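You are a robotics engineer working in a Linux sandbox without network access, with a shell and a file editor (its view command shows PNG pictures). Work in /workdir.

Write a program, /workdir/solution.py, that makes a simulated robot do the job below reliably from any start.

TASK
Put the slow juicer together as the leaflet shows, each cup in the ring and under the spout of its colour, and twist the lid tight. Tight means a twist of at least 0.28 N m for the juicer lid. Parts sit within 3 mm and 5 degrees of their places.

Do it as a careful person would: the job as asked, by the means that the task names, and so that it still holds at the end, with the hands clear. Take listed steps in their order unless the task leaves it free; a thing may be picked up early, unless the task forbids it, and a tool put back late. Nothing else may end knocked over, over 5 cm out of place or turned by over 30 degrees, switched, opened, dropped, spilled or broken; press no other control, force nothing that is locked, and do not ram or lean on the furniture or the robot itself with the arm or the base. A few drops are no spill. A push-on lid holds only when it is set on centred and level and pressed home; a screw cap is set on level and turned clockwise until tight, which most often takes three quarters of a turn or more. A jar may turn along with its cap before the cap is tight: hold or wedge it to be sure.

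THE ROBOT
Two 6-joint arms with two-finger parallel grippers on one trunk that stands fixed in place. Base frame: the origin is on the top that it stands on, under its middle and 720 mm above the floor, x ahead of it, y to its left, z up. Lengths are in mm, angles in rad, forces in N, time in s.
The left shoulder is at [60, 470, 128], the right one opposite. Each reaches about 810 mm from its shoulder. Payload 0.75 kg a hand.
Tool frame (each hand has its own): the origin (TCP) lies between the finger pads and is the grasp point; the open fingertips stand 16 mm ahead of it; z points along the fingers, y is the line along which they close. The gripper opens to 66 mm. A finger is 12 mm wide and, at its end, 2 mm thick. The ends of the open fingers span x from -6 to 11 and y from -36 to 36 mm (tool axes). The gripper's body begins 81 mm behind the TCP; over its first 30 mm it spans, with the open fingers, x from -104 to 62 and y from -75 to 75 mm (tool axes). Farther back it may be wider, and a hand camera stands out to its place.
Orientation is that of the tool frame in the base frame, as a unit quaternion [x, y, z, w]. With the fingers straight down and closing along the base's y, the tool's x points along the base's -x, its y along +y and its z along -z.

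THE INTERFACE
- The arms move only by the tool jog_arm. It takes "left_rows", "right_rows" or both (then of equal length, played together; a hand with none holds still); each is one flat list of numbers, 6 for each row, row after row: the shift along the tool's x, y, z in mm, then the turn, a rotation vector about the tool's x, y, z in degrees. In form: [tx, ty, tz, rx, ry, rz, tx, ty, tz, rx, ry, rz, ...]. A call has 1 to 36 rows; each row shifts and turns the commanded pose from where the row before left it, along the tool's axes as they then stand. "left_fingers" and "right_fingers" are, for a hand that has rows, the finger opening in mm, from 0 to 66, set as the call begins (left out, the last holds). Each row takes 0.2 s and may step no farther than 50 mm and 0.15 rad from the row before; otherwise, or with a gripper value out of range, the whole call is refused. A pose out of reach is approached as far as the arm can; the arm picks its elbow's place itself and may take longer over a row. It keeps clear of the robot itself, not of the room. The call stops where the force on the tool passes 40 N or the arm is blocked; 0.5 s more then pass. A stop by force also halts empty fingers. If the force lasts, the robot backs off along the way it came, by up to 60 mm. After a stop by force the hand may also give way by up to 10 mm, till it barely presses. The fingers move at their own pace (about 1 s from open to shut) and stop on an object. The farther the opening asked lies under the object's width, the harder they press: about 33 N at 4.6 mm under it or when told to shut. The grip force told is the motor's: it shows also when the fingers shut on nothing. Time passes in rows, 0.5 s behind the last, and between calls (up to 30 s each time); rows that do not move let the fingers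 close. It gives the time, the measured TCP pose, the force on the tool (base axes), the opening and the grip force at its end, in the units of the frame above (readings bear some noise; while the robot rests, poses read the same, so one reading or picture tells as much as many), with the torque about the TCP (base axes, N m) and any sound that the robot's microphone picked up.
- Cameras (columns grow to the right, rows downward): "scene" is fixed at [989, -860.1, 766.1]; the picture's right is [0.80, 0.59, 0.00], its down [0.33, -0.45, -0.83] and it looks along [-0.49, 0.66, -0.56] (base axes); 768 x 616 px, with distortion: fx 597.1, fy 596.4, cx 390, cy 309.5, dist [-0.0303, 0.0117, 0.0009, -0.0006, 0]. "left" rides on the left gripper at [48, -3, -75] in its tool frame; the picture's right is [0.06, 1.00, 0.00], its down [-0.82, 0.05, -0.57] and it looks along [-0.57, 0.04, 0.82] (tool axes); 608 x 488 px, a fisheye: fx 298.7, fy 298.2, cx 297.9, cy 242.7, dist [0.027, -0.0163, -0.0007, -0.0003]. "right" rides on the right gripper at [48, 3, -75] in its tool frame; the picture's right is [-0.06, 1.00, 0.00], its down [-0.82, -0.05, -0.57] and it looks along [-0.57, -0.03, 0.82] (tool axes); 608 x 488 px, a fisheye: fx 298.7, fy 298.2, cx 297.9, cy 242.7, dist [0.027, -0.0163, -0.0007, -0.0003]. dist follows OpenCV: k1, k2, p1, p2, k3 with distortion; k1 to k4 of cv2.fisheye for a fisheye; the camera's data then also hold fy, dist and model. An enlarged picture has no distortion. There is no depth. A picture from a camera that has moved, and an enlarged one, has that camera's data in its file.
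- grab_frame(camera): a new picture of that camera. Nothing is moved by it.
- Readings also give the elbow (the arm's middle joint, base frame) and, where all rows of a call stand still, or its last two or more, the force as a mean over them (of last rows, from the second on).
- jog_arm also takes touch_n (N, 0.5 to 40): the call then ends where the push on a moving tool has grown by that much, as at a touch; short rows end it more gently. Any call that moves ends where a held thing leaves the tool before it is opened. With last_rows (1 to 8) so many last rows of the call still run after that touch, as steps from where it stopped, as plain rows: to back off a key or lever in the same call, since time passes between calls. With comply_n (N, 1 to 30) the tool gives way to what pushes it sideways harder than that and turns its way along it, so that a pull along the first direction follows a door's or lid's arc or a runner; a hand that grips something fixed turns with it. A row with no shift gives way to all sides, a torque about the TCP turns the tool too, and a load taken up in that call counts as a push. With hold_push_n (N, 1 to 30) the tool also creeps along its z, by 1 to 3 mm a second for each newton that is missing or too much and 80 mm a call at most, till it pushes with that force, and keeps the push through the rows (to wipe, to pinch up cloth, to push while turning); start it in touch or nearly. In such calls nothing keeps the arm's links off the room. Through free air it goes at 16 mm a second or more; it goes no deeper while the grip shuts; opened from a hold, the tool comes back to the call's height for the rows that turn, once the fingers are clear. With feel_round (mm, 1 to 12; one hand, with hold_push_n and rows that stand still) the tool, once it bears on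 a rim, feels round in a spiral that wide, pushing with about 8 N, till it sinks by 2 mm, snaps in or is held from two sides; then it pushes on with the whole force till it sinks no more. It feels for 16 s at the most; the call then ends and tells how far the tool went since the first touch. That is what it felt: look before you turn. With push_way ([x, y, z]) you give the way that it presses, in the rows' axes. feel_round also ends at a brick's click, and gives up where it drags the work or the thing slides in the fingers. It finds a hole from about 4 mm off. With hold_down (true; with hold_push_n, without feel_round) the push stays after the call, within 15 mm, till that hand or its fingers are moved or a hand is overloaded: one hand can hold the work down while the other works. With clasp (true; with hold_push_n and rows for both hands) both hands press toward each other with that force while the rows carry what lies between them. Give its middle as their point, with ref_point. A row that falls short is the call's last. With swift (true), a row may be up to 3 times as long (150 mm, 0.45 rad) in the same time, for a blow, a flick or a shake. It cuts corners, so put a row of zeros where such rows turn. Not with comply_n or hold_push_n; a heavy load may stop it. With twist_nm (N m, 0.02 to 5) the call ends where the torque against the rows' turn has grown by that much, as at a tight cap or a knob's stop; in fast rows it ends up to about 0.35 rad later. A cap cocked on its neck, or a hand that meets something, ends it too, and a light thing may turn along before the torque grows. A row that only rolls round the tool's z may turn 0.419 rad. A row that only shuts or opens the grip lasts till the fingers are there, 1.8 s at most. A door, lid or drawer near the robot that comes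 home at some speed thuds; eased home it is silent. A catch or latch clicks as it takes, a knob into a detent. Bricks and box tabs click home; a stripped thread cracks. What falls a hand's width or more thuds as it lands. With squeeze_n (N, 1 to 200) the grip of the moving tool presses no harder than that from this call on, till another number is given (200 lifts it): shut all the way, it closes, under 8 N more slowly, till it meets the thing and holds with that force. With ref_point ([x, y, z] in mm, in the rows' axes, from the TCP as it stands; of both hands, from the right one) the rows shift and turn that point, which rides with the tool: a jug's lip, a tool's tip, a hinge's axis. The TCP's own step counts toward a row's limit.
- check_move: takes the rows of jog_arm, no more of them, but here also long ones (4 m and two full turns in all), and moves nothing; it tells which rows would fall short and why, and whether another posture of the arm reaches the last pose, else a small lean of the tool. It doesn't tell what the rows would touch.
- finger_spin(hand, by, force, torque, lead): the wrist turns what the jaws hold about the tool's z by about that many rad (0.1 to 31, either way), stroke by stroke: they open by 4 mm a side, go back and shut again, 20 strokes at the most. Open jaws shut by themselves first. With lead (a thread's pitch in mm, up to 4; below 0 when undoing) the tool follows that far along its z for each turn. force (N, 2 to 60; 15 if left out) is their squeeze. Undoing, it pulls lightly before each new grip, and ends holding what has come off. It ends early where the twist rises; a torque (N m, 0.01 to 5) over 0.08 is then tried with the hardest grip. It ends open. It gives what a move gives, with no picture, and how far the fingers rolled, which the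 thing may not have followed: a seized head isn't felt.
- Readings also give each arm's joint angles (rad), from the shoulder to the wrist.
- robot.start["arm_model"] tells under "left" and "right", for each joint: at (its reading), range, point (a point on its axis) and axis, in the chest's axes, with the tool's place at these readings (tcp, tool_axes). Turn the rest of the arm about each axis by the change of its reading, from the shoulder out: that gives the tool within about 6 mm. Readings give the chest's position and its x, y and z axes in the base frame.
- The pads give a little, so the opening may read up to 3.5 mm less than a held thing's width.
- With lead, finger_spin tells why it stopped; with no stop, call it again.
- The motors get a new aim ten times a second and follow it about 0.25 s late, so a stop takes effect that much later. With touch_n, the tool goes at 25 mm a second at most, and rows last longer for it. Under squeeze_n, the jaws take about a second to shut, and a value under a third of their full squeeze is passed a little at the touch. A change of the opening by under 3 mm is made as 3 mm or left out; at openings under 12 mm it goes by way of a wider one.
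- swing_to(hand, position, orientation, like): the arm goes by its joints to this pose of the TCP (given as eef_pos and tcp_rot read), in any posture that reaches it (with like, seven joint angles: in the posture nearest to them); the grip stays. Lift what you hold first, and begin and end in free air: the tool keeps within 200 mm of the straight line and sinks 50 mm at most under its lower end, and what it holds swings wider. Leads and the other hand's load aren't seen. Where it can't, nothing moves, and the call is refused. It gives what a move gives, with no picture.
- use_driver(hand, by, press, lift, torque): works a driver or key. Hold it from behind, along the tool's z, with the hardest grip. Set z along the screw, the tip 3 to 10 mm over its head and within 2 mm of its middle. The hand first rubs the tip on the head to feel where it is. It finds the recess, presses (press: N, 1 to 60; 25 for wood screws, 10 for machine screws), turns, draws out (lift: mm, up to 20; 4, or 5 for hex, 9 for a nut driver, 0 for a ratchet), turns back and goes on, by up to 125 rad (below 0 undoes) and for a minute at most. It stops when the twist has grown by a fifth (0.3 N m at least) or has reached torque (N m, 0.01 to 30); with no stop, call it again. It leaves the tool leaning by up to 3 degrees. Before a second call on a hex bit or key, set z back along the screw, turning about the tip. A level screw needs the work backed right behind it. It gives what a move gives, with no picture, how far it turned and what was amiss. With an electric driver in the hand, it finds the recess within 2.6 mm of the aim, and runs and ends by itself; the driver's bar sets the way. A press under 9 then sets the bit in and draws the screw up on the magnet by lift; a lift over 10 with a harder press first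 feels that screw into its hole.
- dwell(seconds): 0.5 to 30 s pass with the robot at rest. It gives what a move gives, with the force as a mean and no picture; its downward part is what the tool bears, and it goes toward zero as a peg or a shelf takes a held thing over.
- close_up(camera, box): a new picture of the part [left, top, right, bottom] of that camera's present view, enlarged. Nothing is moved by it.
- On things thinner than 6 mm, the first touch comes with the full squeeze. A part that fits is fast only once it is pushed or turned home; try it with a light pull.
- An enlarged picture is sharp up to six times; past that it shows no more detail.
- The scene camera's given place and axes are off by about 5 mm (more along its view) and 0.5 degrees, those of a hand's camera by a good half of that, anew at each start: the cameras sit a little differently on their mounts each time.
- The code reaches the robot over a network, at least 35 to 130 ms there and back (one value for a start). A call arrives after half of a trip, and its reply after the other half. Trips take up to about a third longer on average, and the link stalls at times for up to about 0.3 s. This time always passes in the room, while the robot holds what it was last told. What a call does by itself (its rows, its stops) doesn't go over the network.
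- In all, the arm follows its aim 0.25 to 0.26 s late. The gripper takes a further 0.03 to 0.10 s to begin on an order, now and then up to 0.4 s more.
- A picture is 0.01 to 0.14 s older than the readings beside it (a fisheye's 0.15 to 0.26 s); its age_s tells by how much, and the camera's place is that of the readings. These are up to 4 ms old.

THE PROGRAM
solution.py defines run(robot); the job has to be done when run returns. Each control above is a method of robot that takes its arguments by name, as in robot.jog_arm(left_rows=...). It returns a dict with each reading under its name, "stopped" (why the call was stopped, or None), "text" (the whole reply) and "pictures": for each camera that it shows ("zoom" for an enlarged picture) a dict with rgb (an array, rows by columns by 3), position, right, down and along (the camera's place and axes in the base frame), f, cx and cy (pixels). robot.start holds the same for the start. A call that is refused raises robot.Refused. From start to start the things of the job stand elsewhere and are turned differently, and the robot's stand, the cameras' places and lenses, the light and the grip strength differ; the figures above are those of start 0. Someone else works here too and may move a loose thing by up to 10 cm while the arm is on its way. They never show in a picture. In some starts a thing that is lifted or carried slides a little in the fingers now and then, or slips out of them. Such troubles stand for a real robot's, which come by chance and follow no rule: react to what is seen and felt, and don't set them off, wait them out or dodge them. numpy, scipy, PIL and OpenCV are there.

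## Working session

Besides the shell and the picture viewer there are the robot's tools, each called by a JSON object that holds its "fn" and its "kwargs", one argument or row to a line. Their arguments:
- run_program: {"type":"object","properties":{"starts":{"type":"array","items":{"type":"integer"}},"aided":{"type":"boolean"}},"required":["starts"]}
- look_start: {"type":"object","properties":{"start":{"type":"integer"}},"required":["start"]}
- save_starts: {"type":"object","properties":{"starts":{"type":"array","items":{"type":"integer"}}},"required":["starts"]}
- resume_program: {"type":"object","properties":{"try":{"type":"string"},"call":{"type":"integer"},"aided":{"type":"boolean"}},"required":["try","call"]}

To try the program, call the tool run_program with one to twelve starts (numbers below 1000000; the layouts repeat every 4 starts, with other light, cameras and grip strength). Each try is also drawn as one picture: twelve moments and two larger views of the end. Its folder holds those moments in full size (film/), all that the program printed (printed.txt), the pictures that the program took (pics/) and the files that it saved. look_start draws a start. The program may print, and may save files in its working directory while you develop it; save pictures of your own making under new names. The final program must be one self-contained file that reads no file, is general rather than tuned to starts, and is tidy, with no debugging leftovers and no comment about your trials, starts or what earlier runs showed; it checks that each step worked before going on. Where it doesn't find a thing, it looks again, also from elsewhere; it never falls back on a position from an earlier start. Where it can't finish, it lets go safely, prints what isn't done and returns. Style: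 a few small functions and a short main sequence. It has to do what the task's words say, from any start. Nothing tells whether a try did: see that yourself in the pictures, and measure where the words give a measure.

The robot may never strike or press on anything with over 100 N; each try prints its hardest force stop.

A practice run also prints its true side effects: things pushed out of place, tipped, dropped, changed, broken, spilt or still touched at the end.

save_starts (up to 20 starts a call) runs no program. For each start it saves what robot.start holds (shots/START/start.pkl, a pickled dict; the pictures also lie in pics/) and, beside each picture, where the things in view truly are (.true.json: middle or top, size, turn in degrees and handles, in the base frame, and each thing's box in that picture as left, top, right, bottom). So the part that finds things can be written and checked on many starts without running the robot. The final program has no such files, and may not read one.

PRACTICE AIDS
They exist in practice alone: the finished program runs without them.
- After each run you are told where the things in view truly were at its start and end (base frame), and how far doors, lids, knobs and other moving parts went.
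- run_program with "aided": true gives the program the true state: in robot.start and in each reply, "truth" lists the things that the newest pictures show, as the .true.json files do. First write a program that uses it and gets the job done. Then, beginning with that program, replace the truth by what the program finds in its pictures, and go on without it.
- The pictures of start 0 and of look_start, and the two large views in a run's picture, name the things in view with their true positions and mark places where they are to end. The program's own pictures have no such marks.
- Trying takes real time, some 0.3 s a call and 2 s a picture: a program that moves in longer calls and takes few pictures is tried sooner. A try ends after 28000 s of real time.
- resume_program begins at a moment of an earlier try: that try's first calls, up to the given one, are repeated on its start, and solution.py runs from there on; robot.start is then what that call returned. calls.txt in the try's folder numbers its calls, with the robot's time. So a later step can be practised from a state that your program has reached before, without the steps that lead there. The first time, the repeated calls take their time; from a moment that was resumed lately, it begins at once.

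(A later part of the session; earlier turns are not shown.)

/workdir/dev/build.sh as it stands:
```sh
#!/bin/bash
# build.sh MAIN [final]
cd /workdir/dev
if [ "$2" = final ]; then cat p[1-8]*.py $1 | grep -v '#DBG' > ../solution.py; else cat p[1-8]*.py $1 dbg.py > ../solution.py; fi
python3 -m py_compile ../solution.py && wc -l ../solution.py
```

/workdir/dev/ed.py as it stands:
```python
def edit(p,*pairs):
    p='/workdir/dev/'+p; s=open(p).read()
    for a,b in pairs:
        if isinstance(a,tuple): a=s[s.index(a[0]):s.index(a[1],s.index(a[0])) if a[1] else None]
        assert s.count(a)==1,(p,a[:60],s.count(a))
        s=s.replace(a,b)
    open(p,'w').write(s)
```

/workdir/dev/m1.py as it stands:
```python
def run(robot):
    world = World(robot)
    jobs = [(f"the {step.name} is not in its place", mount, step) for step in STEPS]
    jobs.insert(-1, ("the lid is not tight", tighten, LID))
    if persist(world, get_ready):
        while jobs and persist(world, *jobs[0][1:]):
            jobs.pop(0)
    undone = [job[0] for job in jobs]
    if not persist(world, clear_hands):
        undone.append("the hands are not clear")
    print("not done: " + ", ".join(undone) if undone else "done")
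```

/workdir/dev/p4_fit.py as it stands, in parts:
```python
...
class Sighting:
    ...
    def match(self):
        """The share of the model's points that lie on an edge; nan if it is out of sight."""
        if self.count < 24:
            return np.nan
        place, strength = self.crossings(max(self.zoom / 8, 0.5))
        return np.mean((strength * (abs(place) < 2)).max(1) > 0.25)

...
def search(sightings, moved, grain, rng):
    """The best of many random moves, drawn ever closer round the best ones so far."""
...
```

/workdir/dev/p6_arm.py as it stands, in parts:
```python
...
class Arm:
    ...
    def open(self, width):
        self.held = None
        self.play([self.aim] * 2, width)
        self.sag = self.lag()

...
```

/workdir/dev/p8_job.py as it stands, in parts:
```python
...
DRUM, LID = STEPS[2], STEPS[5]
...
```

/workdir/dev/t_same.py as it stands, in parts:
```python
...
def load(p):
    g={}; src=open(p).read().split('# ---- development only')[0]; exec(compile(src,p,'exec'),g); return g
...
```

{"fn": "run_program", "kwargs": {
  "starts": [72,73,74,75,76,77,78,79,80,81,82,83],
  "aided": true
}}

```text
start 72: the program ran to its end; ended at 651 s after 484 calls; force stops 0; side effects: none; picture: runs/047_start72/film.png
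truly, at the start (base frame, mm): juicer motor middle [470.0, -50.0, 87.0], turned 89.0 degrees; juice cup middle [537.0, -410.0, 56.0], turned 90.0 degrees; pulp cup middle [548.0, 354.0, 56.0], turned 99.0 degrees; juicer drum middle [399.0, -340.0, 51.0], turned 90.0 degrees; juicer strainer middle [561.0, 214.0, 46.0], turned 99.0 degrees; juicer auger middle [537.0, -280.0, 51.0], turned 90.0 degrees; juicer pusher middle [416.0, 168.0, 50.0], turned 99.0 degrees; juicer lid middle [407.0, 308.0, 51.0], turned 99.0 degrees; grey draining board middle [477.0, 264.0, 4.0], turned 99.0 degrees; juicer leaflet middle [187.0, -25.0, 133.0], turned 95.0 degrees; white draining board middle [459.0, -340.0, 4.0], turned 90.0 degrees
truly, at the end (base frame, mm): juicer motor middle [470.0, -50.0, 87.0], turned 89.0 degrees; juice cup middle [467.0, -157.0, 60.0], turned 150.0 degrees; pulp cup middle [470.0, 59.0, 60.0], turned 49.0 degrees; juicer drum middle [469.0, -49.0, 168.0], turned 90.0 degrees; juicer strainer middle [468.0, -49.0, 167.0], turned 104.0 degrees; juicer auger middle [470.0, -50.0, 182.0], turned 89.0 degrees; juicer pusher middle [469.0, -50.0, 273.0], turned 117.0 degrees; juicer lid middle [469.0, -49.0, 241.0], turned 6.0 degrees; white draining board middle [459.0, -340.0, 4.0], turned 90.0 degrees; grey draining board middle [477.0, 264.0, 4.0], turned 99.0 degrees
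trouble: the drum is not where it should be
done

start 73: the program ran to its end; ended at 565 s after 461 calls; force stops 0; side effects: none; picture: runs/047_start73/film.png
truly, at the start (base frame, mm): juicer motor middle [469.0, -45.0, 87.0], turned 86.0 degrees; juice cup middle [572.0, -418.0, 56.0], turned 97.0 degrees; pulp cup middle [537.0, 378.0, 56.0], turned 90.0 degrees; juicer drum middle [426.0, -366.0, 51.0], turned 97.0 degrees; juicer strainer middle [528.0, 238.0, 46.0], turned 90.0 degrees; juicer auger middle [556.0, -289.0, 51.0], turned 97.0 degrees; juicer pusher middle [378.0, 214.0, 50.0], turned 90.0 degrees; juicer lid middle [391.0, 354.0, 51.0], turned 90.0 degrees; grey draining board middle [453.0, 300.0, 4.0], turned 90.0 degrees; white draining board middle [486.0, -358.0, 4.0], turned 97.0 degrees; juicer leaflet middle [173.0, -33.0, 133.0], turned 92.0 degrees
truly, at the end (base frame, mm): juicer motor middle [469.0, -45.0, 87.0], turned 86.0 degrees; juice cup middle [463.0, -153.0, 60.0], turned 164.0 degrees; pulp cup middle [477.0, 62.0, 60.0], turned 40.0 degrees; juicer drum middle [468.0, -45.0, 168.0], turned 86.0 degrees; juicer strainer middle [467.0, -44.0, 167.0], turned 62.0 degrees; juicer auger middle [469.0, -45.0, 182.0], turned 85.0 degrees; juicer pusher middle [468.0, -45.0, 273.0], turned 104.0 degrees; juicer lid middle [468.0, -45.0, 241.0], turned 0.0 degrees; white draining board middle [486.0, -358.0, 4.0], turned 97.0 degrees; grey draining board middle [453.0, 300.0, 4.0], turned 90.0 degrees
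done

start 74: the program ran to its end; ended at 701 s after 487 calls; force stops 0; side effects: none; picture: runs/047_start74/film.png
truly, at the start (base frame, mm): juicer motor middle [500.0, -16.0, 87.0], turned 81.0 degrees; juice cup middle [556.0, -403.0, 56.0], turned 93.0 degrees; pulp cup middle [542.0, 398.0, 56.0], turned 90.0 degrees; juicer drum middle [415.0, -340.0, 51.0], turned 93.0 degrees; juicer strainer middle [532.0, 258.0, 46.0], turned 90.0 degrees; juicer auger middle [550.0, -273.0, 51.0], turned 93.0 degrees; juicer pusher middle [382.0, 234.0, 50.0], turned 90.0 degrees; juicer lid middle [395.0, 374.0, 51.0], turned 90.0 degrees; grey draining board middle [457.0, 320.0, 4.0], turned 90.0 degrees; white draining board middle [475.0, -337.0, 4.0], turned 93.0 degrees; juicer leaflet middle [164.0, -14.0, 133.0], turned 91.0 degrees
truly, at the end (base frame, mm): juicer motor middle [500.0, -16.0, 87.0], turned 81.0 degrees; juice cup middle [482.0, -122.0, 60.0], turned 144.0 degrees; pulp cup middle [519.0, 90.0, 60.0], turned 34.0 degrees; juicer drum middle [499.0, -16.0, 168.0], turned 81.0 degrees; juicer strainer middle [500.0, -15.0, 167.0], turned 89.0 degrees; juicer auger middle [500.0, -16.0, 182.0], turned 81.0 degrees; juicer pusher middle [499.0, -16.0, 273.0], turned 120.0 degrees; juicer lid middle [499.0, -16.0, 241.0], turned -1.0 degrees; grey draining board middle [457.0, 320.0, 4.0], turned 90.0 degrees; white draining board middle [475.0, -337.0, 4.0], turned 93.0 degrees
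trouble: stopped in row 6 (left hand): the held thing left the tool; the commanded pose is now the measured one
done

start 75: the program ran to its end; ended at 632 s after 504 calls; force stops 0; side effects: none; picture: runs/047_start75/film.png
truly, at the start (base frame, mm): juicer motor middle [469.0, -45.0, 87.0], turned 88.0 degrees; juice cup middle [553.0, -410.0, 56.0], turned 90.0 degrees; pulp cup middle [561.0, 362.0, 56.0], turned 81.0 degrees; juicer drum middle [415.0, -340.0, 51.0], turned 90.0 degrees; juicer strainer middle [529.0, 226.0, 46.0], turned 81.0 degrees; juicer auger middle [553.0, -280.0, 51.0], turned 90.0 degrees; juicer pusher middle [378.0, 227.0, 50.0], turned 81.0 degrees; juicer lid middle [413.0, 363.0, 51.0], turned 81.0 degrees; grey draining board middle [465.0, 299.0, 4.0], turned 81.0 degrees; white draining board middle [475.0, -340.0, 4.0], turned 90.0 degrees; juicer leaflet middle [169.0, -58.0, 133.0], turned 86.0 degrees
truly, at the end (base frame, mm): juicer motor middle [469.0, -45.0, 87.0], turned 88.0 degrees; juice cup middle [466.0, -152.0, 60.0], turned 150.0 degrees; pulp cup middle [474.0, 64.0, 60.0], turned 30.0 degrees; juicer drum middle [471.0, -45.0, 168.0], turned 87.0 degrees; juicer strainer middle [471.0, -44.0, 167.0], turned 69.0 degrees; juicer auger middle [469.0, -45.0, 182.0], turned 88.0 degrees; juicer pusher middle [471.0, -44.0, 273.0], turned 107.0 degrees; juicer lid middle [471.0, -45.0, 241.0], turned -39.0 degrees; white draining board middle [475.0, -340.0, 4.0], turned 90.0 degrees; grey draining board middle [465.0, 299.0, 4.0], turned 81.0 degrees
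done

start 76: the program ran to its end; ended at 616 s after 470 calls; force stops 0; side effects: none; picture: runs/047_start76/film.png
truly, at the start (base frame, mm): juicer motor middle [470.0, -50.0, 87.0], turned 89.0 degrees; juice cup middle [537.0, -410.0, 56.0], turned 90.0 degrees; pulp cup middle [548.0, 354.0, 56.0], turned 99.0 degrees; juicer drum middle [399.0, -340.0, 51.0], turned 90.0 degrees; juicer strainer middle [560.0, 215.0, 46.0], turned 99.0 degrees; juicer auger middle [537.0, -280.0, 51.0], turned 90.0 degrees; juicer pusher middle [416.0, 168.0, 50.0], turned 99.0 degrees; juicer lid middle [407.0, 308.0, 51.0], turned 99.0 degrees; grey draining board middle [477.0, 264.0, 4.0], turned 99.0 degrees; white draining board middle [459.0, -340.0, 4.0], turned 90.0 degrees
truly, at the end (base frame, mm): juicer motor middle [467.0, -49.0, 87.0], turned 91.0 degrees; juice cup middle [467.0, -156.0, 60.0], turned 151.0 degrees; pulp cup middle [466.0, 60.0, 60.0], turned 50.0 degrees; juicer drum middle [467.0, -48.0, 168.0], turned 90.0 degrees; juicer strainer middle [467.0, -48.0, 167.0], turned 70.0 degrees; juicer auger middle [467.0, -49.0, 182.0], turned 91.0 degrees; juicer pusher middle [467.0, -48.0, 273.0], turned 121.0 degrees; juicer lid middle [467.0, -48.0, 241.0], turned 5.0 degrees; white draining board middle [459.0, -340.0, 4.0], turned 90.0 degrees; grey draining board middle [477.0, 264.0, 4.0], turned 99.0 degrees
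done

start 77: the program ran to its end; ended at 655 s after 523 calls; force stops 0; side effects: none; picture: runs/047_start77/film.png
truly, at the start (base frame, mm): juicer motor middle [469.0, -45.0, 87.0], turned 86.0 degrees; juice cup middle [572.0, -418.0, 56.0], turned 97.0 degrees; pulp cup middle [537.0, 378.0, 56.0], turned 90.0 degrees; juicer drum middle [426.0, -366.0, 51.0], turned 97.0 degrees; juicer strainer middle [528.0, 238.0, 46.0], turned 90.0 degrees; juicer auger middle [556.0, -289.0, 51.0], turned 97.0 degrees; juicer pusher middle [378.0, 214.0, 50.0], turned 90.0 degrees; juicer lid middle [391.0, 354.0, 51.0], turned 90.0 degrees; juicer leaflet middle [173.0, -33.0, 133.0], turned 92.0 degrees; grey draining board middle [453.0, 300.0, 4.0], turned 90.0 degrees; white draining board middle [486.0, -358.0, 4.0], turned 97.0 degrees
truly, at the end (base frame, mm): juicer motor middle [469.0, -45.0, 87.0], turned 86.0 degrees; juice cup middle [461.0, -154.0, 60.0], turned 142.0 degrees; pulp cup middle [476.0, 61.0, 60.0], turned 36.0 degrees; juicer drum middle [468.0, -45.0, 168.0], turned 87.0 degrees; juicer strainer middle [468.0, -46.0, 167.0], turned 65.0 degrees; juicer auger middle [469.0, -46.0, 182.0], turned 86.0 degrees; juicer pusher middle [469.0, -45.0, 273.0], turned 114.0 degrees; juicer lid middle [468.0, -45.0, 241.0], turned -2.0 degrees; white draining board middle [486.0, -358.0, 4.0], turned 97.0 degrees; grey draining board middle [453.0, 300.0, 4.0], turned 90.0 degrees
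done

start 78: the program ran to its end; ended at 698 s after 538 calls; force stops 0; side effects: none; picture: runs/047_start78/film.png
truly, at the start (base frame, mm): juicer motor middle [500.0, -16.0, 87.0], turned 81.0 degrees; juice cup middle [556.0, -403.0, 56.0], turned 93.0 degrees; pulp cup middle [542.0, 398.0, 56.0], turned 90.0 degrees; juicer drum middle [415.0, -340.0, 51.0], turned 93.0 degrees; juicer strainer middle [532.0, 258.0, 46.0], turned 90.0 degrees; juicer auger middle [550.0, -273.0, 51.0], turned 93.0 degrees; juicer pusher middle [382.0, 234.0, 50.0], turned 90.0 degrees; juicer lid middle [395.0, 374.0, 51.0], turned 90.0 degrees; juicer leaflet middle [164.0, -14.0, 133.0], turned 91.0 degrees; grey draining board middle [457.0, 320.0, 4.0], turned 90.0 degrees; white draining board middle [475.0, -337.0, 4.0], turned 93.0 degrees
truly, at the end (base frame, mm): juicer motor middle [500.0, -16.0, 87.0], turned 81.0 degrees; juice cup middle [484.0, -123.0, 60.0], turned 145.0 degrees; pulp cup middle [517.0, 89.0, 60.0], turned 50.0 degrees; juicer drum middle [499.0, -16.0, 168.0], turned 81.0 degrees; juicer strainer middle [499.0, -15.0, 167.0], turned 86.0 degrees; juicer auger middle [501.0, -16.0, 182.0], turned 81.0 degrees; juicer pusher middle [499.0, -16.0, 273.0], turned 119.0 degrees; juicer lid middle [499.0, -16.0, 241.0], turned 0.0 degrees; white draining board middle [475.0, -337.0, 4.0], turned 93.0 degrees; grey draining board middle [457.0, 320.0, 4.0], turned 90.0 degrees
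done

start 79: the program ran to its end; ended at 672 s after 496 calls; force stops 0; side effects: none; picture: runs/047_start79/film.png
truly, at the start (base frame, mm): juicer motor middle [469.0, -45.0, 87.0], turned 88.0 degrees; juice cup middle [553.0, -410.0, 56.0], turned 90.0 degrees; pulp cup middle [561.0, 362.0, 56.0], turned 81.0 degrees; juicer drum middle [415.0, -340.0, 51.0], turned 90.0 degrees; juicer strainer middle [529.0, 226.0, 46.0], turned 81.0 degrees; juicer auger middle [553.0, -280.0, 51.0], turned 90.0 degrees; juicer pusher middle [378.0, 227.0, 50.0], turned 81.0 degrees; juicer lid middle [413.0, 363.0, 51.0], turned 81.0 degrees; grey draining board middle [465.0, 299.0, 4.0], turned 81.0 degrees; white draining board middle [475.0, -340.0, 4.0], turned 90.0 degrees; juicer leaflet middle [169.0, -57.0, 133.0], turned 86.0 degrees
truly, at the end (base frame, mm): juicer motor middle [470.0, -45.0, 87.0], turned 88.0 degrees; juice cup middle [466.0, -152.0, 60.0], turned 150.0 degrees; pulp cup middle [474.0, 64.0, 60.0], turned 33.0 degrees; juicer drum middle [469.0, -45.0, 168.0], turned 87.0 degrees; juicer strainer middle [470.0, -44.0, 167.0], turned 72.0 degrees; juicer auger middle [469.0, -44.0, 182.0], turned 88.0 degrees; juicer pusher middle [469.0, -44.0, 273.0], turned 108.0 degrees; juicer lid middle [469.0, -45.0, 241.0], turned -16.0 degrees; white draining board middle [475.0, -340.0, 4.0], turned 90.0 degrees; grey draining board middle [465.0, 299.0, 4.0], turned 81.0 degrees
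done

start 80: the program ran to its end; ended at 810 s after 617 calls; force stops 0; side effects: none; picture: runs/047_start80/film.png
truly, at the start (base frame, mm): juicer motor middle [470.0, -50.0, 87.0], turned 89.0 degrees; juice cup middle [537.0, -410.0, 56.0], turned 90.0 degrees; pulp cup middle [548.0, 354.0, 56.0], turned 99.0 degrees; juicer drum middle [399.0, -340.0, 51.0], turned 90.0 degrees; juicer strainer middle [561.0, 214.0, 46.0], turned 99.0 degrees; juicer auger middle [537.0, -280.0, 51.0], turned 90.0 degrees; juicer pusher middle [416.0, 168.0, 50.0], turned 99.0 degrees; juicer lid middle [407.0, 308.0, 51.0], turned 99.0 degrees; juicer leaflet middle [187.0, -25.0, 133.0], turned 95.0 degrees; grey draining board middle [477.0, 264.0, 4.0], turned 99.0 degrees; white draining board middle [459.0, -340.0, 4.0], turned 90.0 degrees
truly, at the end (base frame, mm): juicer motor middle [470.0, -50.0, 87.0], turned 89.0 degrees; juice cup middle [467.0, -158.0, 60.0], turned 146.0 degrees; pulp cup middle [472.0, 58.0, 60.0], turned 48.0 degrees; juicer drum middle [469.0, -49.0, 168.0], turned 88.0 degrees; juicer strainer middle [469.0, -48.0, 167.0], turned 64.0 degrees; juicer auger middle [470.0, -50.0, 182.0], turned 89.0 degrees; juicer pusher middle [469.0, -48.0, 273.0], turned 116.0 degrees; juicer lid middle [469.0, -49.0, 241.0], turned 4.0 degrees; white draining board middle [459.0, -340.0, 4.0], turned 90.0 degrees; grey draining board middle [477.0, 264.0, 4.0], turned 99.0 degrees
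trouble: stopped in row 7 (left hand): the held thing left the tool; the commanded pose is now the measured one
trouble: the strainer does not sit in its place
trouble: the fingers missed the strainer
done

start 81: the program ran to its end; ended at 660 s after 463 calls; force stops 0; side effects: none; picture: runs/047_start81/film.png
truly, at the start (base frame, mm): juicer motor middle [469.0, -45.0, 87.0], turned 86.0 degrees; juice cup middle [572.0, -418.0, 56.0], turned 97.0 degrees; pulp cup middle [537.0, 378.0, 56.0], turned 90.0 degrees; juicer drum middle [426.0, -366.0, 51.0], turned 97.0 degrees; juicer strainer middle [528.0, 238.0, 46.0], turned 90.0 degrees; juicer auger middle [556.0, -289.0, 51.0], turned 97.0 degrees; juicer pusher middle [378.0, 214.0, 50.0], turned 90.0 degrees; juicer lid middle [390.0, 354.0, 51.0], turned 90.0 degrees; grey draining board middle [453.0, 300.0, 4.0], turned 90.0 degrees; white draining board middle [486.0, -358.0, 4.0], turned 97.0 degrees; juicer leaflet middle [173.0, -33.0, 133.0], turned 92.0 degrees
truly, at the end (base frame, mm): juicer motor middle [469.0, -45.0, 87.0], turned 86.0 degrees; juice cup middle [463.0, -153.0, 60.0], turned 158.0 degrees; pulp cup middle [476.0, 62.0, 60.0], turned 39.0 degrees; juicer drum middle [468.0, -44.0, 168.0], turned 86.0 degrees; juicer strainer middle [468.0, -46.0, 167.0], turned 90.0 degrees; juicer auger middle [470.0, -45.0, 182.0], turned 86.0 degrees; juicer pusher middle [469.0, -45.0, 273.0], turned 119.0 degrees; juicer lid middle [468.0, -44.0, 241.0], turned -1.0 degrees; white draining board middle [486.0, -358.0, 4.0], turned 97.0 degrees; grey draining board middle [453.0, 300.0, 4.0], turned 90.0 degrees
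done

start 82: the program ran to its end; ended at 1614 s after 781 calls; force stops 0; side effects: ju strainer on the floor; picture: runs/047_start82/film.png
truly, at the start (base frame, mm): juicer motor middle [500.0, -16.0, 87.0], turned 81.0 degrees; juice cup middle [556.0, -403.0, 56.0], turned 93.0 degrees; pulp cup middle [542.0, 398.0, 56.0], turned 90.0 degrees; juicer drum middle [415.0, -340.0, 51.0], turned 93.0 degrees; juicer strainer middle [532.0, 258.0, 46.0], turned 90.0 degrees; juicer auger middle [550.0, -273.0, 51.0], turned 93.0 degrees; juicer pusher middle [382.0, 234.0, 50.0], turned 90.0 degrees; juicer lid middle [395.0, 374.0, 51.0], turned 90.0 degrees; juicer leaflet middle [164.0, -14.0, 133.0], turned 91.0 degrees; grey draining board middle [457.0, 320.0, 4.0], turned 90.0 degrees; white draining board middle [475.0, -337.0, 4.0], turned 93.0 degrees
truly, at the end (base frame, mm): juicer motor middle [500.0, -16.0, 87.0], turned 81.0 degrees; juice cup middle [484.0, -123.0, 60.0], turned 153.0 degrees; pulp cup middle [517.0, 89.0, 60.0], turned 50.0 degrees; juicer drum middle [500.0, -15.0, 168.0], turned 81.0 degrees; juicer auger middle [550.0, -273.0, 51.0], turned 93.0 degrees; juicer pusher middle [382.0, 234.0, 50.0], turned 90.0 degrees; juicer lid middle [395.0, 374.0, 51.0], turned 90.0 degrees; white draining board middle [475.0, -337.0, 4.0], turned 93.0 degrees; grey draining board middle [457.0, 320.0, 4.0], turned 90.0 degrees
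trouble: stopped in row 6 (left hand): the held thing left the tool; the commanded pose is now the measured one
trouble: the strainer was not found
trouble: the strainer is not where it should be
trouble: the strainer was not found
trouble: the strainer is not where it should be
trouble: the strainer was not found
not done: the strainer is not in its place, the auger is not in its place, the lid is not in its place, the lid is not tight, the pusher is not in its place

start 83: the program ran to its end; ended at 593 s after 433 calls; force stops 0; side effects: none; picture: runs/047_start83/film.png
truly, at the start (base frame, mm): juicer motor middle [469.0, -45.0, 87.0], turned 88.0 degrees; juice cup middle [553.0, -410.0, 56.0], turned 90.0 degrees; pulp cup middle [561.0, 362.0, 56.0], turned 81.0 degrees; juicer drum middle [415.0, -340.0, 51.0], turned 90.0 degrees; juicer strainer middle [529.0, 226.0, 46.0], turned 81.0 degrees; juicer auger middle [553.0, -280.0, 51.0], turned 90.0 degrees; juicer pusher middle [378.0, 227.0, 50.0], turned 81.0 degrees; juicer lid middle [413.0, 363.0, 51.0], turned 81.0 degrees; juicer leaflet middle [169.0, -58.0, 133.0], turned 86.0 degrees; grey draining board middle [465.0, 299.0, 4.0], turned 81.0 degrees; white draining board middle [475.0, -340.0, 4.0], turned 90.0 degrees
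truly, at the end (base frame, mm): juicer motor middle [469.0, -45.0, 87.0], turned 88.0 degrees; juice cup middle [464.0, -151.0, 60.0], turned 150.0 degrees; pulp cup middle [473.0, 63.0, 60.0], turned 33.0 degrees; juicer drum middle [469.0, -45.0, 168.0], turned 87.0 degrees; juicer strainer middle [470.0, -45.0, 167.0], turned 65.0 degrees; juicer auger middle [469.0, -45.0, 182.0], turned 88.0 degrees; juicer pusher middle [469.0, -45.0, 273.0], turned 108.0 degrees; juicer lid middle [469.0, -45.0, 241.0], turned -17.0 degrees; white draining board middle [475.0, -340.0, 4.0], turned 90.0 degrees; grey draining board middle [465.0, 299.0, 4.0], turned 81.0 degrees
done
```

```bash
cd /workdir; grep -v ' steer' runs/047_start82/log.txt | grep -A14 'PLAN strainer' | head -16 | cut -c1-165; echo; grep 'PROBE\|TROUBLE\|OFF strainer\|width\|PLAN strainer' runs/047_start80/log.txt | sed -n '4,24p' | cut -c1-130; grep -h 'PROBE open' runs/047_start*/log.txt | awk '{print $4,$5,$6,$7}' | sort | uniq -c; grep -h 'PROBE off' runs/047_start*/log.txt | awk '{print $4,$5,$6,$7}' | sort | uniq -c
```

```text
[167|197] PLAN strainer 1.75 left -54.50 -57.82 62.00 1
[168|202] travel right gap 28 up 0.00 0.00 q [ 0.8 -0.2  1.7 -0.   0.8  0. ] 0
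[170|205]   arrived [ 1.7 -0.1  3.6  0.2 -0.1 -0.2]
[171|205]  look drum 40.1 r:75/73,80,81,84,75 [1.8 0.5] est [  0.    1.1 124.    0.1] TRUE [  0.   1. 125.   0.]
[172|207] travel left gap 28 up 0.00 0.00 q [-0.1  0.3  1.7 -1.3  0.8  1.7] 0
[174|211]   arrived [ 1.3 -0.8  2.2 -0.4  0.   0.3]
[176|211]  look strainer 30.5 s:86/77|l:98/74,48,72 [3.3 0.5] [1.9 0. ] [0.8 0. ] est [ 31.8 273.7   6.2   0. ] TRUE [ 32. 274.   8.   0.]
[179|215]  look strainer 28.5 s:87/73|l:95/68,38,88 [0.8 0.1] [0.1 0. ] [0.8 0. ] est [ 31.7 273.7   6.2   0. ] TRUE [ 32. 274.   8.   0.]
[182|218]  look strainer 16.2 s:92/75|l:86/60 [1.6 0.3] [0.4 0. ] [0.7 0. ] est [ 31.9 273.9   6.5   0. ] TRUE [ 32. 274.   8.   0.]
[182|218] grasp miss [ 1.2  0.9 -1.  -0.4  0.2  0.2]
[183|220] width 5.00
[186|223]  look strainer 21.3 s:93/81|l:88/68,57,32 [0.2 0.1] [3.5 2.8] [0.9 0. ] est [ 33.9 274.   34.1   0.6] TRUE [ 34. 274.  35.   1.]
[186|223] travel left gap 28 up 220.00 13.64 q [-0.7  0.5  0.8 -0.4  0.8  0.5] 0.83
[187|226] STOPPED stopped in row 6 (left hand): the held thing left the tool; the commanded pose is now the measured one
[187|226] TEXT ['heard: thud']
--

[215|238] PLAN strainer 1.70 left -57.05 -61.79 62.00 1
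[233|264] width 6.50
[234|266] TROUBLE stopped in row 7 (left hand): the held thing left the tool; the commanded pose is now the measured one
[244|280] PLAN strainer 1.30 left 13.04 -31.79 62.00 1
[265|306] width 6.20
[273|315]   OFF strainer [  2.9 108.5   3.4] [3.7 5.5]
[279|322]   OFF strainer [ 0.8 26.1  2.6] [2.  3.1]
[290|332]   OFF strainer [ 0.7 11.   0.2] [-0.6 -0.7]
[290|332]   OFF strainer [ 0.7 11.   0.2] [-0.6 -0.7]
[293|336] PROBE open d:z168 t0 s:z178 t1 yaw2 motor [470.0, -50.0] tilt62 tip1.1 q45 [0.9 0.5] [-0.9  0.5] F [ 2.9 -3.8  0.2]
[295|340] PROBE flat d:z168 t0 s:z177 t1 yaw0 motor [470.0, -50.0] tilt80 tip7.4 q45 [2.  0.5] [-2.   0.5] F [-0.1 -2.1  3.8]
[297|342] PROBE off d:z168 t0 s:z177 t1 yaw0 motor [470.0, -50.0] tilt80 tip51.4 q45 [1.8 0.5] [-1.8  0.5] F [ 2.6 -3.4 -2.8]
[300|342]   OFF strainer [ 1.4 10.5  1.5] [ 2.7 -1.5]
[300|342] TROUBLE the strainer does not sit in its place
[317|372]   OFF strainer [ 1.4 10.6  1.5] [ 2.8 -1.3]
[317|372] PLAN strainer 1.01 left -71.79 -71.91 62.00 -1
[339|400] width 9.00
[339|400] TROUBLE the fingers missed the strainer
[359|429]   OFF strainer [0.9 0.2 0.2] [-0.  1.]
[374|454] width 16.60
[456|566] width 47.70
     10 d:z168 t0 s:z167 t0
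      1 d:z168 t0 s:z178 t1
     10 d:z168 t0 s:z167 t0
      1 d:z168 t0 s:z177 t1
```

View /workdir/runs/047_start82/film.png

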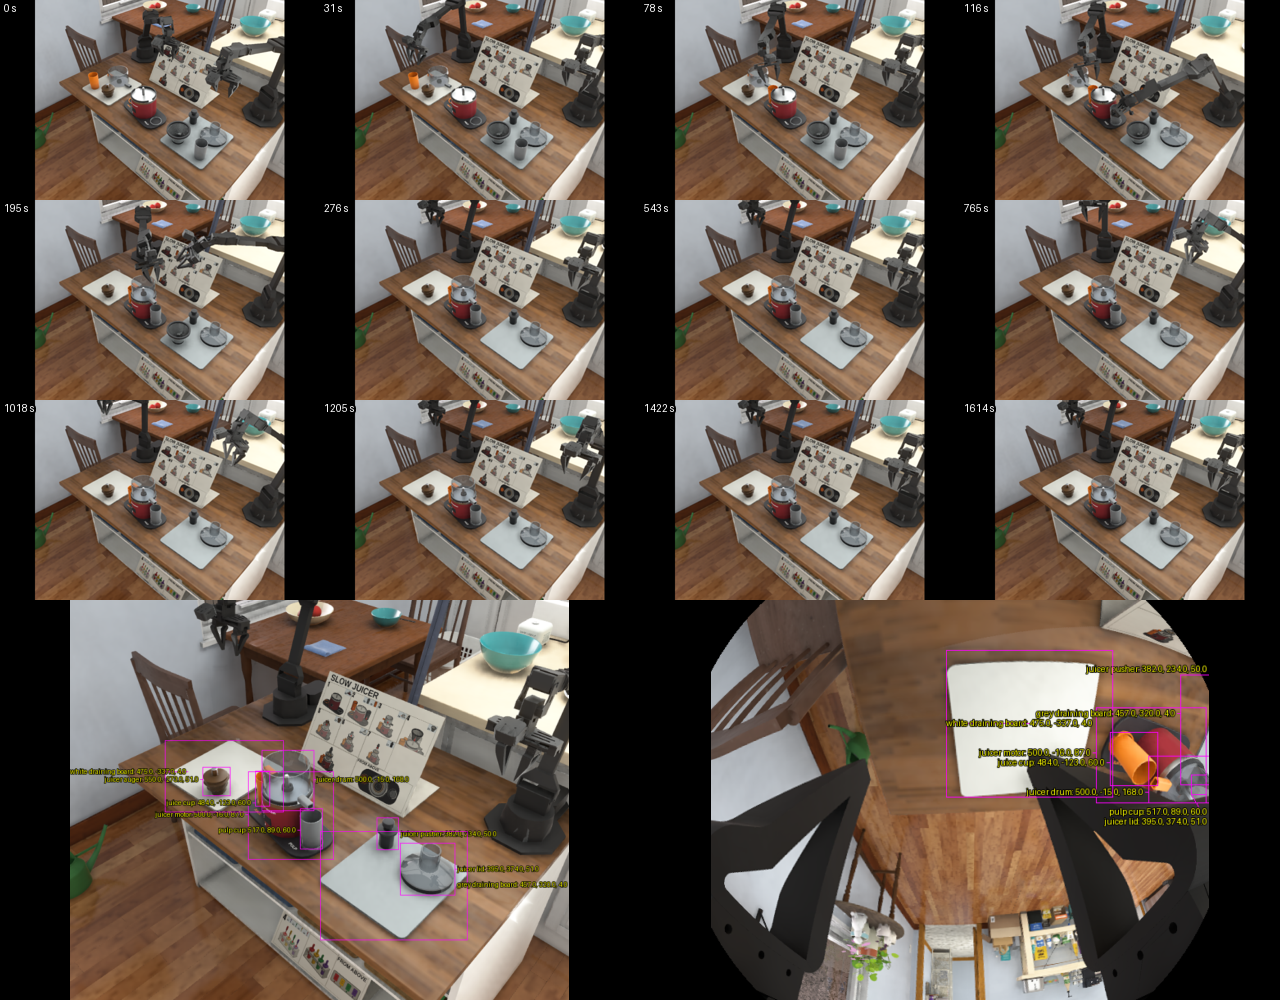

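```bash
cd /workdir && cat > dev/a_slip2.py <<'EOF'
import pickle,glob,re,numpy as np
for d in sorted(glob.glob('/workdir/runs/0*_start*')):
    r=int(d.split('/')[-1][:3])
    if r not in (20,21,22,27,28,34,35,39,44,47): continue
    try: log=open(d+'/log.txt').read().split('\n'); rec=pickle.load(open(d+'/rec.pkl','rb'))
    except Exception: continue
    for i,l in enumerate(log):
        if 'TROUBLE' in l and ('held thing left' in l or 'slipped' in l):
            n=int(re.match(r'\[(\d+)',l)[1]); plan=[x for x in log[:i] if 'PLAN' in x][-1]; part=re.search(r'PLAN (\D+) ',plan)[1]; side='left' if 'left' in plan else 'right'
            w=[x for x in log[:i] if '] width' in x][-1]; m=int(re.match(r'\[(\d+)',w)[1]); g=rec[m][2]; o=next(rec[j][2] for j in range(min(n,len(rec)-1),0,-1) if side+'_eef_pos' in rec[j][2])
            nxt=next((x for x in log[i:] if 'look '+part in x and 'TRUE' in x),'TRUE?').split('TRUE')[1]
            print(d.split('/')[-1].replace('_start','.'),part,'w',w.split()[-1],'moved',np.round(np.subtract(o[side+'_eef_pos'],g[side+'_eef_pos'])),'->',re.sub(r'[. ]+',' ',nxt))
EOF
python3 dev/a_slip2.py; ls runs | cut -c1-3 | uniq -c | awk '$2~/020|021|022|027|028|034|035|039|044|047/{s+=$1}END{print s,"runs"}'
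```

```text
021.11 pulp cup w 53.00 moved [ -92. -279.   50.] ->  [ 6 113 7 18 ]
021.11 auger w 16.90 moved [-61. 154. 151.] ->  [ -2 12 143 69 ]
021.12 strainer w 6.30 moved [ -2.   1. 119.] ->  [127 279 8 0 ]
021.12 lid w 47.70 moved [-2.  0. 33.] ->  [-56 357 8 0 ]
022.12 juice cup w 54.10 moved [-38. 178.  52.] ->  [ 8 -130 18 0 ]
022.24 strainer w 6.20 moved [ 0. -0. 29.] ->  [ 93 275 8 0 ]
027.27 auger w 17.10 moved [ -5.  -0. 100.] ->  [ 82 -230 8 0 ]
027.28 auger w 17.00 moved [ 3. -6. 84.] ->  [1540 415 -748 70 ]
027.29 auger w 17.30 moved [-1. -1. 92.] ->  [ 76 -238 8 0 ]
027.29 pusher w 30.00 moved [ 0. -0. 31.] ->  [-178 208 -9 82 ]
027.31 lid w 47.30 moved [  1.   1. 226.] ->  [-59 399 8 0 ]
027.32 strainer w 6.30 moved [-3. -1. 30.] ->  [108 268 8 0 ]
034.37 strainer w 6.20 moved [ -40. -285.  232.] ->  [ -1 -4 135 4 ]
034.40 strainer w 9.70 moved [ -5.   3. 102.] ->  [ 1 1 129 0 ]
034.41 pusher w 29.80 moved [ 0. -0. 27.] ->  [-91 252 8 0 ]
034.47 auger w 17.10 moved [ -1.  -3. 163.] ->  [ 91 -220 8 0 ]
034.47 auger w 17.10 moved [-2.  1. 81.] ->  [ 61 -225 -10 69 ]
035.48 drum w 2.50 moved [ -3.  -4. 148.] ->  [ 3 -380 8 0 ]
035.49 auger w 17.00 moved [-1.  0. 28.] ->  [ 83 -244 8 0 ]
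035.53 lid w 47.30 moved [ -4.  -0. 135.] ->  [-81 396 8 0 ]
035.57 drum w 2.30 moved [ 12.  18. 211.] ->  [ 95 -540 0 0 ]
035.59 strainer w 4.90 moved [-3.  0. 99.] ->  [ 34 234 8 0 ]
044.64 strainer w 5.20 moved [ -4.   1. 248.] ->  [ 57 311 -33 66 ]
044.65 drum w 2.70 moved [ 1. -1. 34.] ->  [ -39 -331 8 0 ]
047.74 strainer w 5.00 moved [-1. -2. 27.] ->  [ 37 275 8 0 ]
047.80 strainer w 6.50 moved [-2. -0. 25.] ->  [ 96 263 8 0 ]
047.82 strainer w 5.00 moved [ -5.  -2. 107.] ->  [ 182 548 -768 66 ]
80 runs
```

```bash
cd /workdir; dev/build.sh m1.py final && awk 'length>110' solution.py | wc -l && grep -n -i 'dbg\|probe\|note(\|checkpoint\|truth\|open(\x27\|start [0-9]\|trial' solution.py; python3 -m pyflakes solution.py 2>&1 | head; cat dev/p1_geo.py dev/p5_find.py | grep -v '#DBG'
```

```text
1664 ../solution.py
0
python3.13: No module named pyflakes
"""Assemble the slow juicer: cups, drum, strainer, auger, lid (twisted tight), pusher.

Lengths are in mm.  A pose is a 4 x 4 matrix; a part's origin is the middle of its foot, z up.
The arms' readings are too rough for the fits, so every grasp and placement is steered by
fitting edge models of the parts to enlarged pictures of the scene camera and the hand cameras.
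"""
from dataclasses import dataclass, replace
from itertools import product
from operator import itemgetter

import cv2
import numpy as np
from scipy.spatial import ConvexHull
from scipy.spatial.transform import Rotation

UP = np.array([0.0, 0.0, 1.0])
DEG = np.pi / 180


# ---------------------------------------------------------------- poses

def pose(p=(0, 0, 0), turn=(0, 0, 0)):
    T = np.eye(4)
    T[:3, :3] = Rotation.from_rotvec(turn).as_matrix()
    T[:3, 3] = p
    return T


def about(point, turn, shift=(0, 0, 0)):
    """The motion that turns about a point and then shifts."""
    return pose(np.add(point, shift), turn) @ pose(-np.asarray(point, float))


def apply(T, points):
    return np.asarray(points, float) @ T[:3, :3].T + T[:3, 3]


def inv(T):
    return np.linalg.inv(T)


def norm(v):
    return np.linalg.norm(v, axis=-1)


def unit(v):
    return v / np.maximum(norm(v)[..., None], 1e-9)


def rotvec(T):
    return Rotation.from_matrix(T[:3, :3]).as_rotvec()


def twist(T):
    """A small motion as six numbers: mm and degrees."""
    return np.r_[T[:3, 3], rotvec(T) / DEG]


def motion(numbers):
    return pose(numbers[:3], numbers[3:] * DEG)


def heading(v):
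    return np.arctan2(v[1], v[0])


def wrap(angle):
    return (angle + np.pi) % (2 * np.pi) - np.pi


def lean(T):
    return np.arccos(np.clip(T[2, 2], -1, 1))


def raised(T, height):
    return pose(height * UP) @ T


def upright(T):
    return pose(T[:3, 3], heading(T[:, 0]) * UP)


# ---------------------------------------------------------------- searching a picture for a part

WORK_AREA = ((230, 730), (-640, 640))


def edge_maps(view, blur):
    """The view's directed edges, widened, against the clutter round them."""
    kernel = np.ones((2 * round(blur) + 1,) * 2)
    return np.array([cv2.dilate(m, kernel) - cv2.GaussianBlur(m, (0, 0), 6 * blur)
                     for m in directed_edges(view.tone, blur, blur / 4)])


def lookup(view, table, points, *lead):
    """The entries of a picture-shaped table at the points' pixels; 0 outside the picture."""
    pixels = view.project(points)
    u, v = np.moveaxis(np.clip(np.rint(pixels), 0, view.size - 1).astype(int), -1, 0)
    return table[(*lead, v, u)] * view.shows(pixels, 1)


def colour_score(view, body, others=()):
    """How well the body's orange and grey spots agree with the picture, from -1 to 1."""
    red, blue = view.rgb[..., 0].astype(float), view.rgb[..., 2].astype(float)
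    warmth = np.clip(((red - blue) / (red + blue + 20) - 0.22) * 5, -1, 1)
    spots = apply(body.T, np.r_[body.shape.orange, body.shape.grey])
    signs = np.r_[np.ones(len(body.shape.orange)), -np.ones(len(body.shape.grey))]
    for other in [body, *others]:
        back = inv(other.T)
        signs *= ~other.shape.veil.hides(apply(back, spots), apply(back, view.T[:3, 3]))
    return lookup(view, warmth, spots) @ signs / max(abs(signs).sum(), 6)


def both_ways(T):
    return T, T @ pose(turn=np.pi * UP)


def scores(view, maps, body, shifts):
    """How well the body's edges match the picture when it is shifted by each of the shifts."""
    points, _, normals = visible_edges(view, body, [body])
    if len(points) < 20:
        return np.zeros(len(shifts))
    some = slice(None, None, len(points) // 150 + 1)
    bins = np.rint(np.arctan2(normals[some, 1], normals[some, 0]) * 8 / np.pi).astype(int) % 8
    return lookup(view, maps, points[some] + shifts[:, None], bins).mean(1)


def candidates(view, mask, shape, z, tilt, is_free, count=6):
    """The likeliest poses of a shape that rests at height z on a free place, leaning by `tilt`."""
    rest = Body(shape, pose(turn=(0, tilt, 0)) @ pose(-shape.height / 2 * UP))
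    pixel = norm(np.r_[np.mean(WORK_AREA, axis=1), z] - view.T[:3, 3]) / view.focal[0]
    maps = mask * edge_maps(view, max(0.7, (2 if tilt else 1.1) / pixel))

    def turned(place, step):
        return [pose(place, yaw * UP) @ rest.T for yaw in np.arange(0, 360, step) * DEG]

    tile = box(np.arange(-39, 40, 3), np.arange(-39, 40, 3), [0])
    fine = box(np.arange(-3, 4, 1.5), np.arange(-3, 4, 1.5), [0])
    centres = box(*(np.arange(low + 39, high + 40, 81) for low, high in WORK_AREA), [z - rest.foot()])
    places = (centres[:, None] + tile).reshape(-1, 3)
    rough = np.ravel([np.max([scores(view, maps, Body(shape, T), tile)
                              for T in turned(centre, 10 if tilt else 360)], 0) for centre in centres])
    rough[~is_free(places)], found = -1, []
    for _ in range(3 * count):
        place = places[rough.argmax()]
        rough[norm(places - place) < 12] = -1
        poses = turned(place, 5 if tilt or shape.handed else 360)
        score = np.array([scores(view, maps, Body(shape, T), fine) for T in poses])
        way, shift = np.unravel_index(score.argmax(), score.shape)
        T = pose(fine[shift]) @ poses[way]
        found.append((score.max() + 0.1 * max(colour_score(view, Body(shape, W)) for W in both_ways(T)), T))
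    return [T for _, T in sorted(found, key=lambda option: -option[0])[:count]]

grep: warning: stray \ before x
```

```bash
cd /workdir && python3 - <<'EOF'
import ast,re
s=open('solution.py').read(); t=ast.parse(s)
names=[n.name for n in ast.walk(t) if isinstance(n,(ast.FunctionDef,ast.ClassDef))]+[x.id for n in t.body if isinstance(n,ast.Assign) for tt in n.targets for x in ast.walk(tt) if isinstance(x,ast.Name)]
print('unused:',[n for n in names if len(re.findall(r'\b'+n+r'\b',s))<2 and not n.startswith('__')])
print('longest:',sorted([(n.end_lineno-n.lineno+1,n.name) for n in ast.walk(t) if isinstance(n,ast.FunctionDef)])[-4:])
EOF
sed -n '/^class Step/,/^SPOUT/p;/^def drop_in/,/^def place/p;/^def level_drum/,/^def plan_twist/p' solution.py; tail -14 solution.py
```

```text
unused: []
longest: [(27, 'hides'), (28, 'lower'), (29, 'fit'), (44, 'look')]
class Step:
    """How a part goes on.  Heights are those of the part over its seat."""
    name: str
    base: str               # the part that it sits on
    seat: tuple             # where, in that one's frame
    hold: tuple             # radius and height at which the pads take it
    width: float            # how wide it is there
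    opening: float
    tilts: tuple            # how far the hand may lean (degrees), the best first
    heights: tuple          # where it is lined up; it is brought in at the first
    gate: float             # where its tightest fit begins
    deep: float             # below this it is in and may be let go
    stop: float = 0         # it is lowered no farther than this
    dip: float = 0          # it enters with one edge first, leaning by this many degrees ...
    bias: float = 0         # ... and shifted by this much away from that edge
    swing: float = 0        # it is let go leaning the other way by this, as it swings in the opening fingers
    pry: float = 0          # the hand then leans this far, till the fingers lie flat on the rim
    feel: float = 0         # it is turned through this many degrees till it takes
    stretch: float = 0      # the hand leans this much more where the arm can hardly reach


STEPS = [
    Step("juice cup", "motor", (-RING_X, 0, 11.3), (0, 70), 54, 66, (30, 40, 50), (45, 15), 6, 3),
    Step("pulp cup", "motor", (RING_X, 0, 11.3), (0, 70), 54, 66, (30, 40, 50), (45, 15), 6, 3),
    Step("drum", "motor", (0, 0, 124.1), (60.4, 74), 3, 32, (42, 46), (80, 58, 42, 18), 9.6, 2.5),
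    Step("strainer", "drum", (0, 0, 4), (54.5, 81), 5, 26, (55, 62), (110, 92, 25), 15, 12.5,
         stop=10.5, dip=3, bias=1.5, swing=0.7, pry=80, stretch=6),
    Step("auger", "motor", (0, 0, 139), (0, 78), 17, 50, (45, 50, 55), (100, 82, 43), 33, 14,
         feel=60, stretch=8),
    Step("lid", "drum", (0, 0, 78), (0, 64), 47, 66, (60, 70), (52, 16), 7, 3, dip=2, bias=-1.5),
    Step("pusher", "lid", (0, 0, 33), (0, 78), 30, 60, (65, 72, 80), (85, 63), 52, 35, dip=9, bias=1.5),
]
DRUM, LID = STEPS[2], STEPS[5]
SPOUT = replace(DRUM, hold=(0, 11), width=19, opening=45)
def drop_in(world, arm, grasp):
    """Let a part drop the last bit, as the fingers do not fit between it and the drum.  They open
    only a little and are then laid flat on the rim, which levers out a tip that is caught there."""
    step = grasp.step
    arm.go(raised(over_seat(world, arm, grasp, 0), off_seat(world, step)[1]), leeway_for(arm.held, FINE))
    arm.relax()
    arm.open(step.opening / 2)
    flat = tool_pose(apply(arm.tool, PAD), heading(arm.tool[:, 2]), step.pry * DEG)
    arm.follow(straight(arm.tool, flat, 5))
    back_off(arm)


def back_off(arm):
    grasp, arm.grasp = arm.grasp.like(arm.tool), None
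    away = (grasp.on(pose(), 70) - grasp.on(pose()))[:3, 3]
    arm.follow(straight(arm.tool, arm.drawn_in(pose(away) @ arm.tool), 7))


def place(world, arm, grasp):
def level_drum(world, part):
    """A part that is down in the drum but leans shows that a spout has climbed out of its notch.
    Pinch that spout and ease it to and fro, so that it drops back."""
    seat = seat_pose(world, DRUM)
    inward = seat[:3, 0] * np.sign(seat[:3, 0] @ part.T[:3, 2])
    spout, grasp = pose(-90 * inward) @ seat, Grasp(SPOUT, heading(inward), 50 * DEG, 1)
    arm = min(world.arms, key=lambda arm: arm.strain(grasp.on(spout)))
    arm.open(SPOUT.opening)
    world.travel(arm, grasp.on(spout, 65))
    arm.grasp = grasp
    for back in (25, 0):
        world.take_bearings(arm)
        arm.go(grasp.on(spout, back), 1.5 * FINE)
    arm.shut()
    sways = 5 * np.sin(np.linspace(0, 2 * np.pi, 25))
    arm.follow([pose(sway * grasp.across()) @ arm.tool for sway in sways], 8)
    let_go(arm)


def mount(world, step):
    """Put a part in its place, from the table or from wherever an earlier attempt has left it."""
    part = world.parts[step.name]
    if not is_left_at_seat(world, step):
        world.review(step.name)
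        part.home = raised(upright(part.T), BOARD_Z - part.T[2, 3])
    elif step.pry and off_seat(world, step)[1] < 6 and not is_seated(world, step):
        level_drum(world, part)
        raise Trouble("the drum had to be set level")
    if not is_seated(world, step):
        arm = arm_for(world, step)
        take, give = plan(world, arm, step)
        if not step.seat[0]:
            watch(world, world.other(arm))
        pick(world, arm, take)
        if part.shape.handed and off_seat(world, step)[2] > 55:
            raise Trouble(f"the {step.name} has to be turned on the table first")
        place(world, arm, give)
        if not (is_seen_at_seat(world, arm, step) and is_seated(world, step)):
            raise Trouble(f"the {step.name} does not sit in its place")
    world.stack += [part] * (not step.seat[0])


def plan_twist(world, step):
    world.stack.append(world.parts["motor"])


def run(robot):
    world = World(robot)
    jobs = [(f"the {step.name} is not in its place", mount, step) for step in STEPS]
    jobs.insert(-1, ("the lid is not tight", tighten, LID))
    if persist(world, get_ready):
        while jobs and persist(world, *jobs[0][1:]):
            jobs.pop(0)
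    undone = [job[0] for job in jobs]
    if not persist(world, clear_hands):
        undone.append("the hands are not clear")
    print("not done: " + ", ".join(undone) if undone else "done")
```

```bash
cd /workdir && python3 - <<'EOF'
exec(open('dev/ed.py').read())
edit('p8_job.py',
("# the hand then leans this far, till the fingers lie flat on the rim","# if given, it is dropped in, and the hand then leans this far on the rim"),
("SPOUT = replace(DRUM, hold=(0, 11), width=19, opening=45)\n","SPOUT = replace(DRUM, hold=(0, 11), width=19, opening=45)       # the drum, taken by a spout\n"))
EOF
dev/build.sh m1.py final && awk 'length>110' solution.py | wc -l && mkdir -p old/v048 && cp solution.py dev/p[1-8]*.py dev/m1.py old/v048/ && md5sum solution.py
```

```text
1664 ../solution.py
0
db2fe40f0957c36c43b061351bc6290e  solution.py
```

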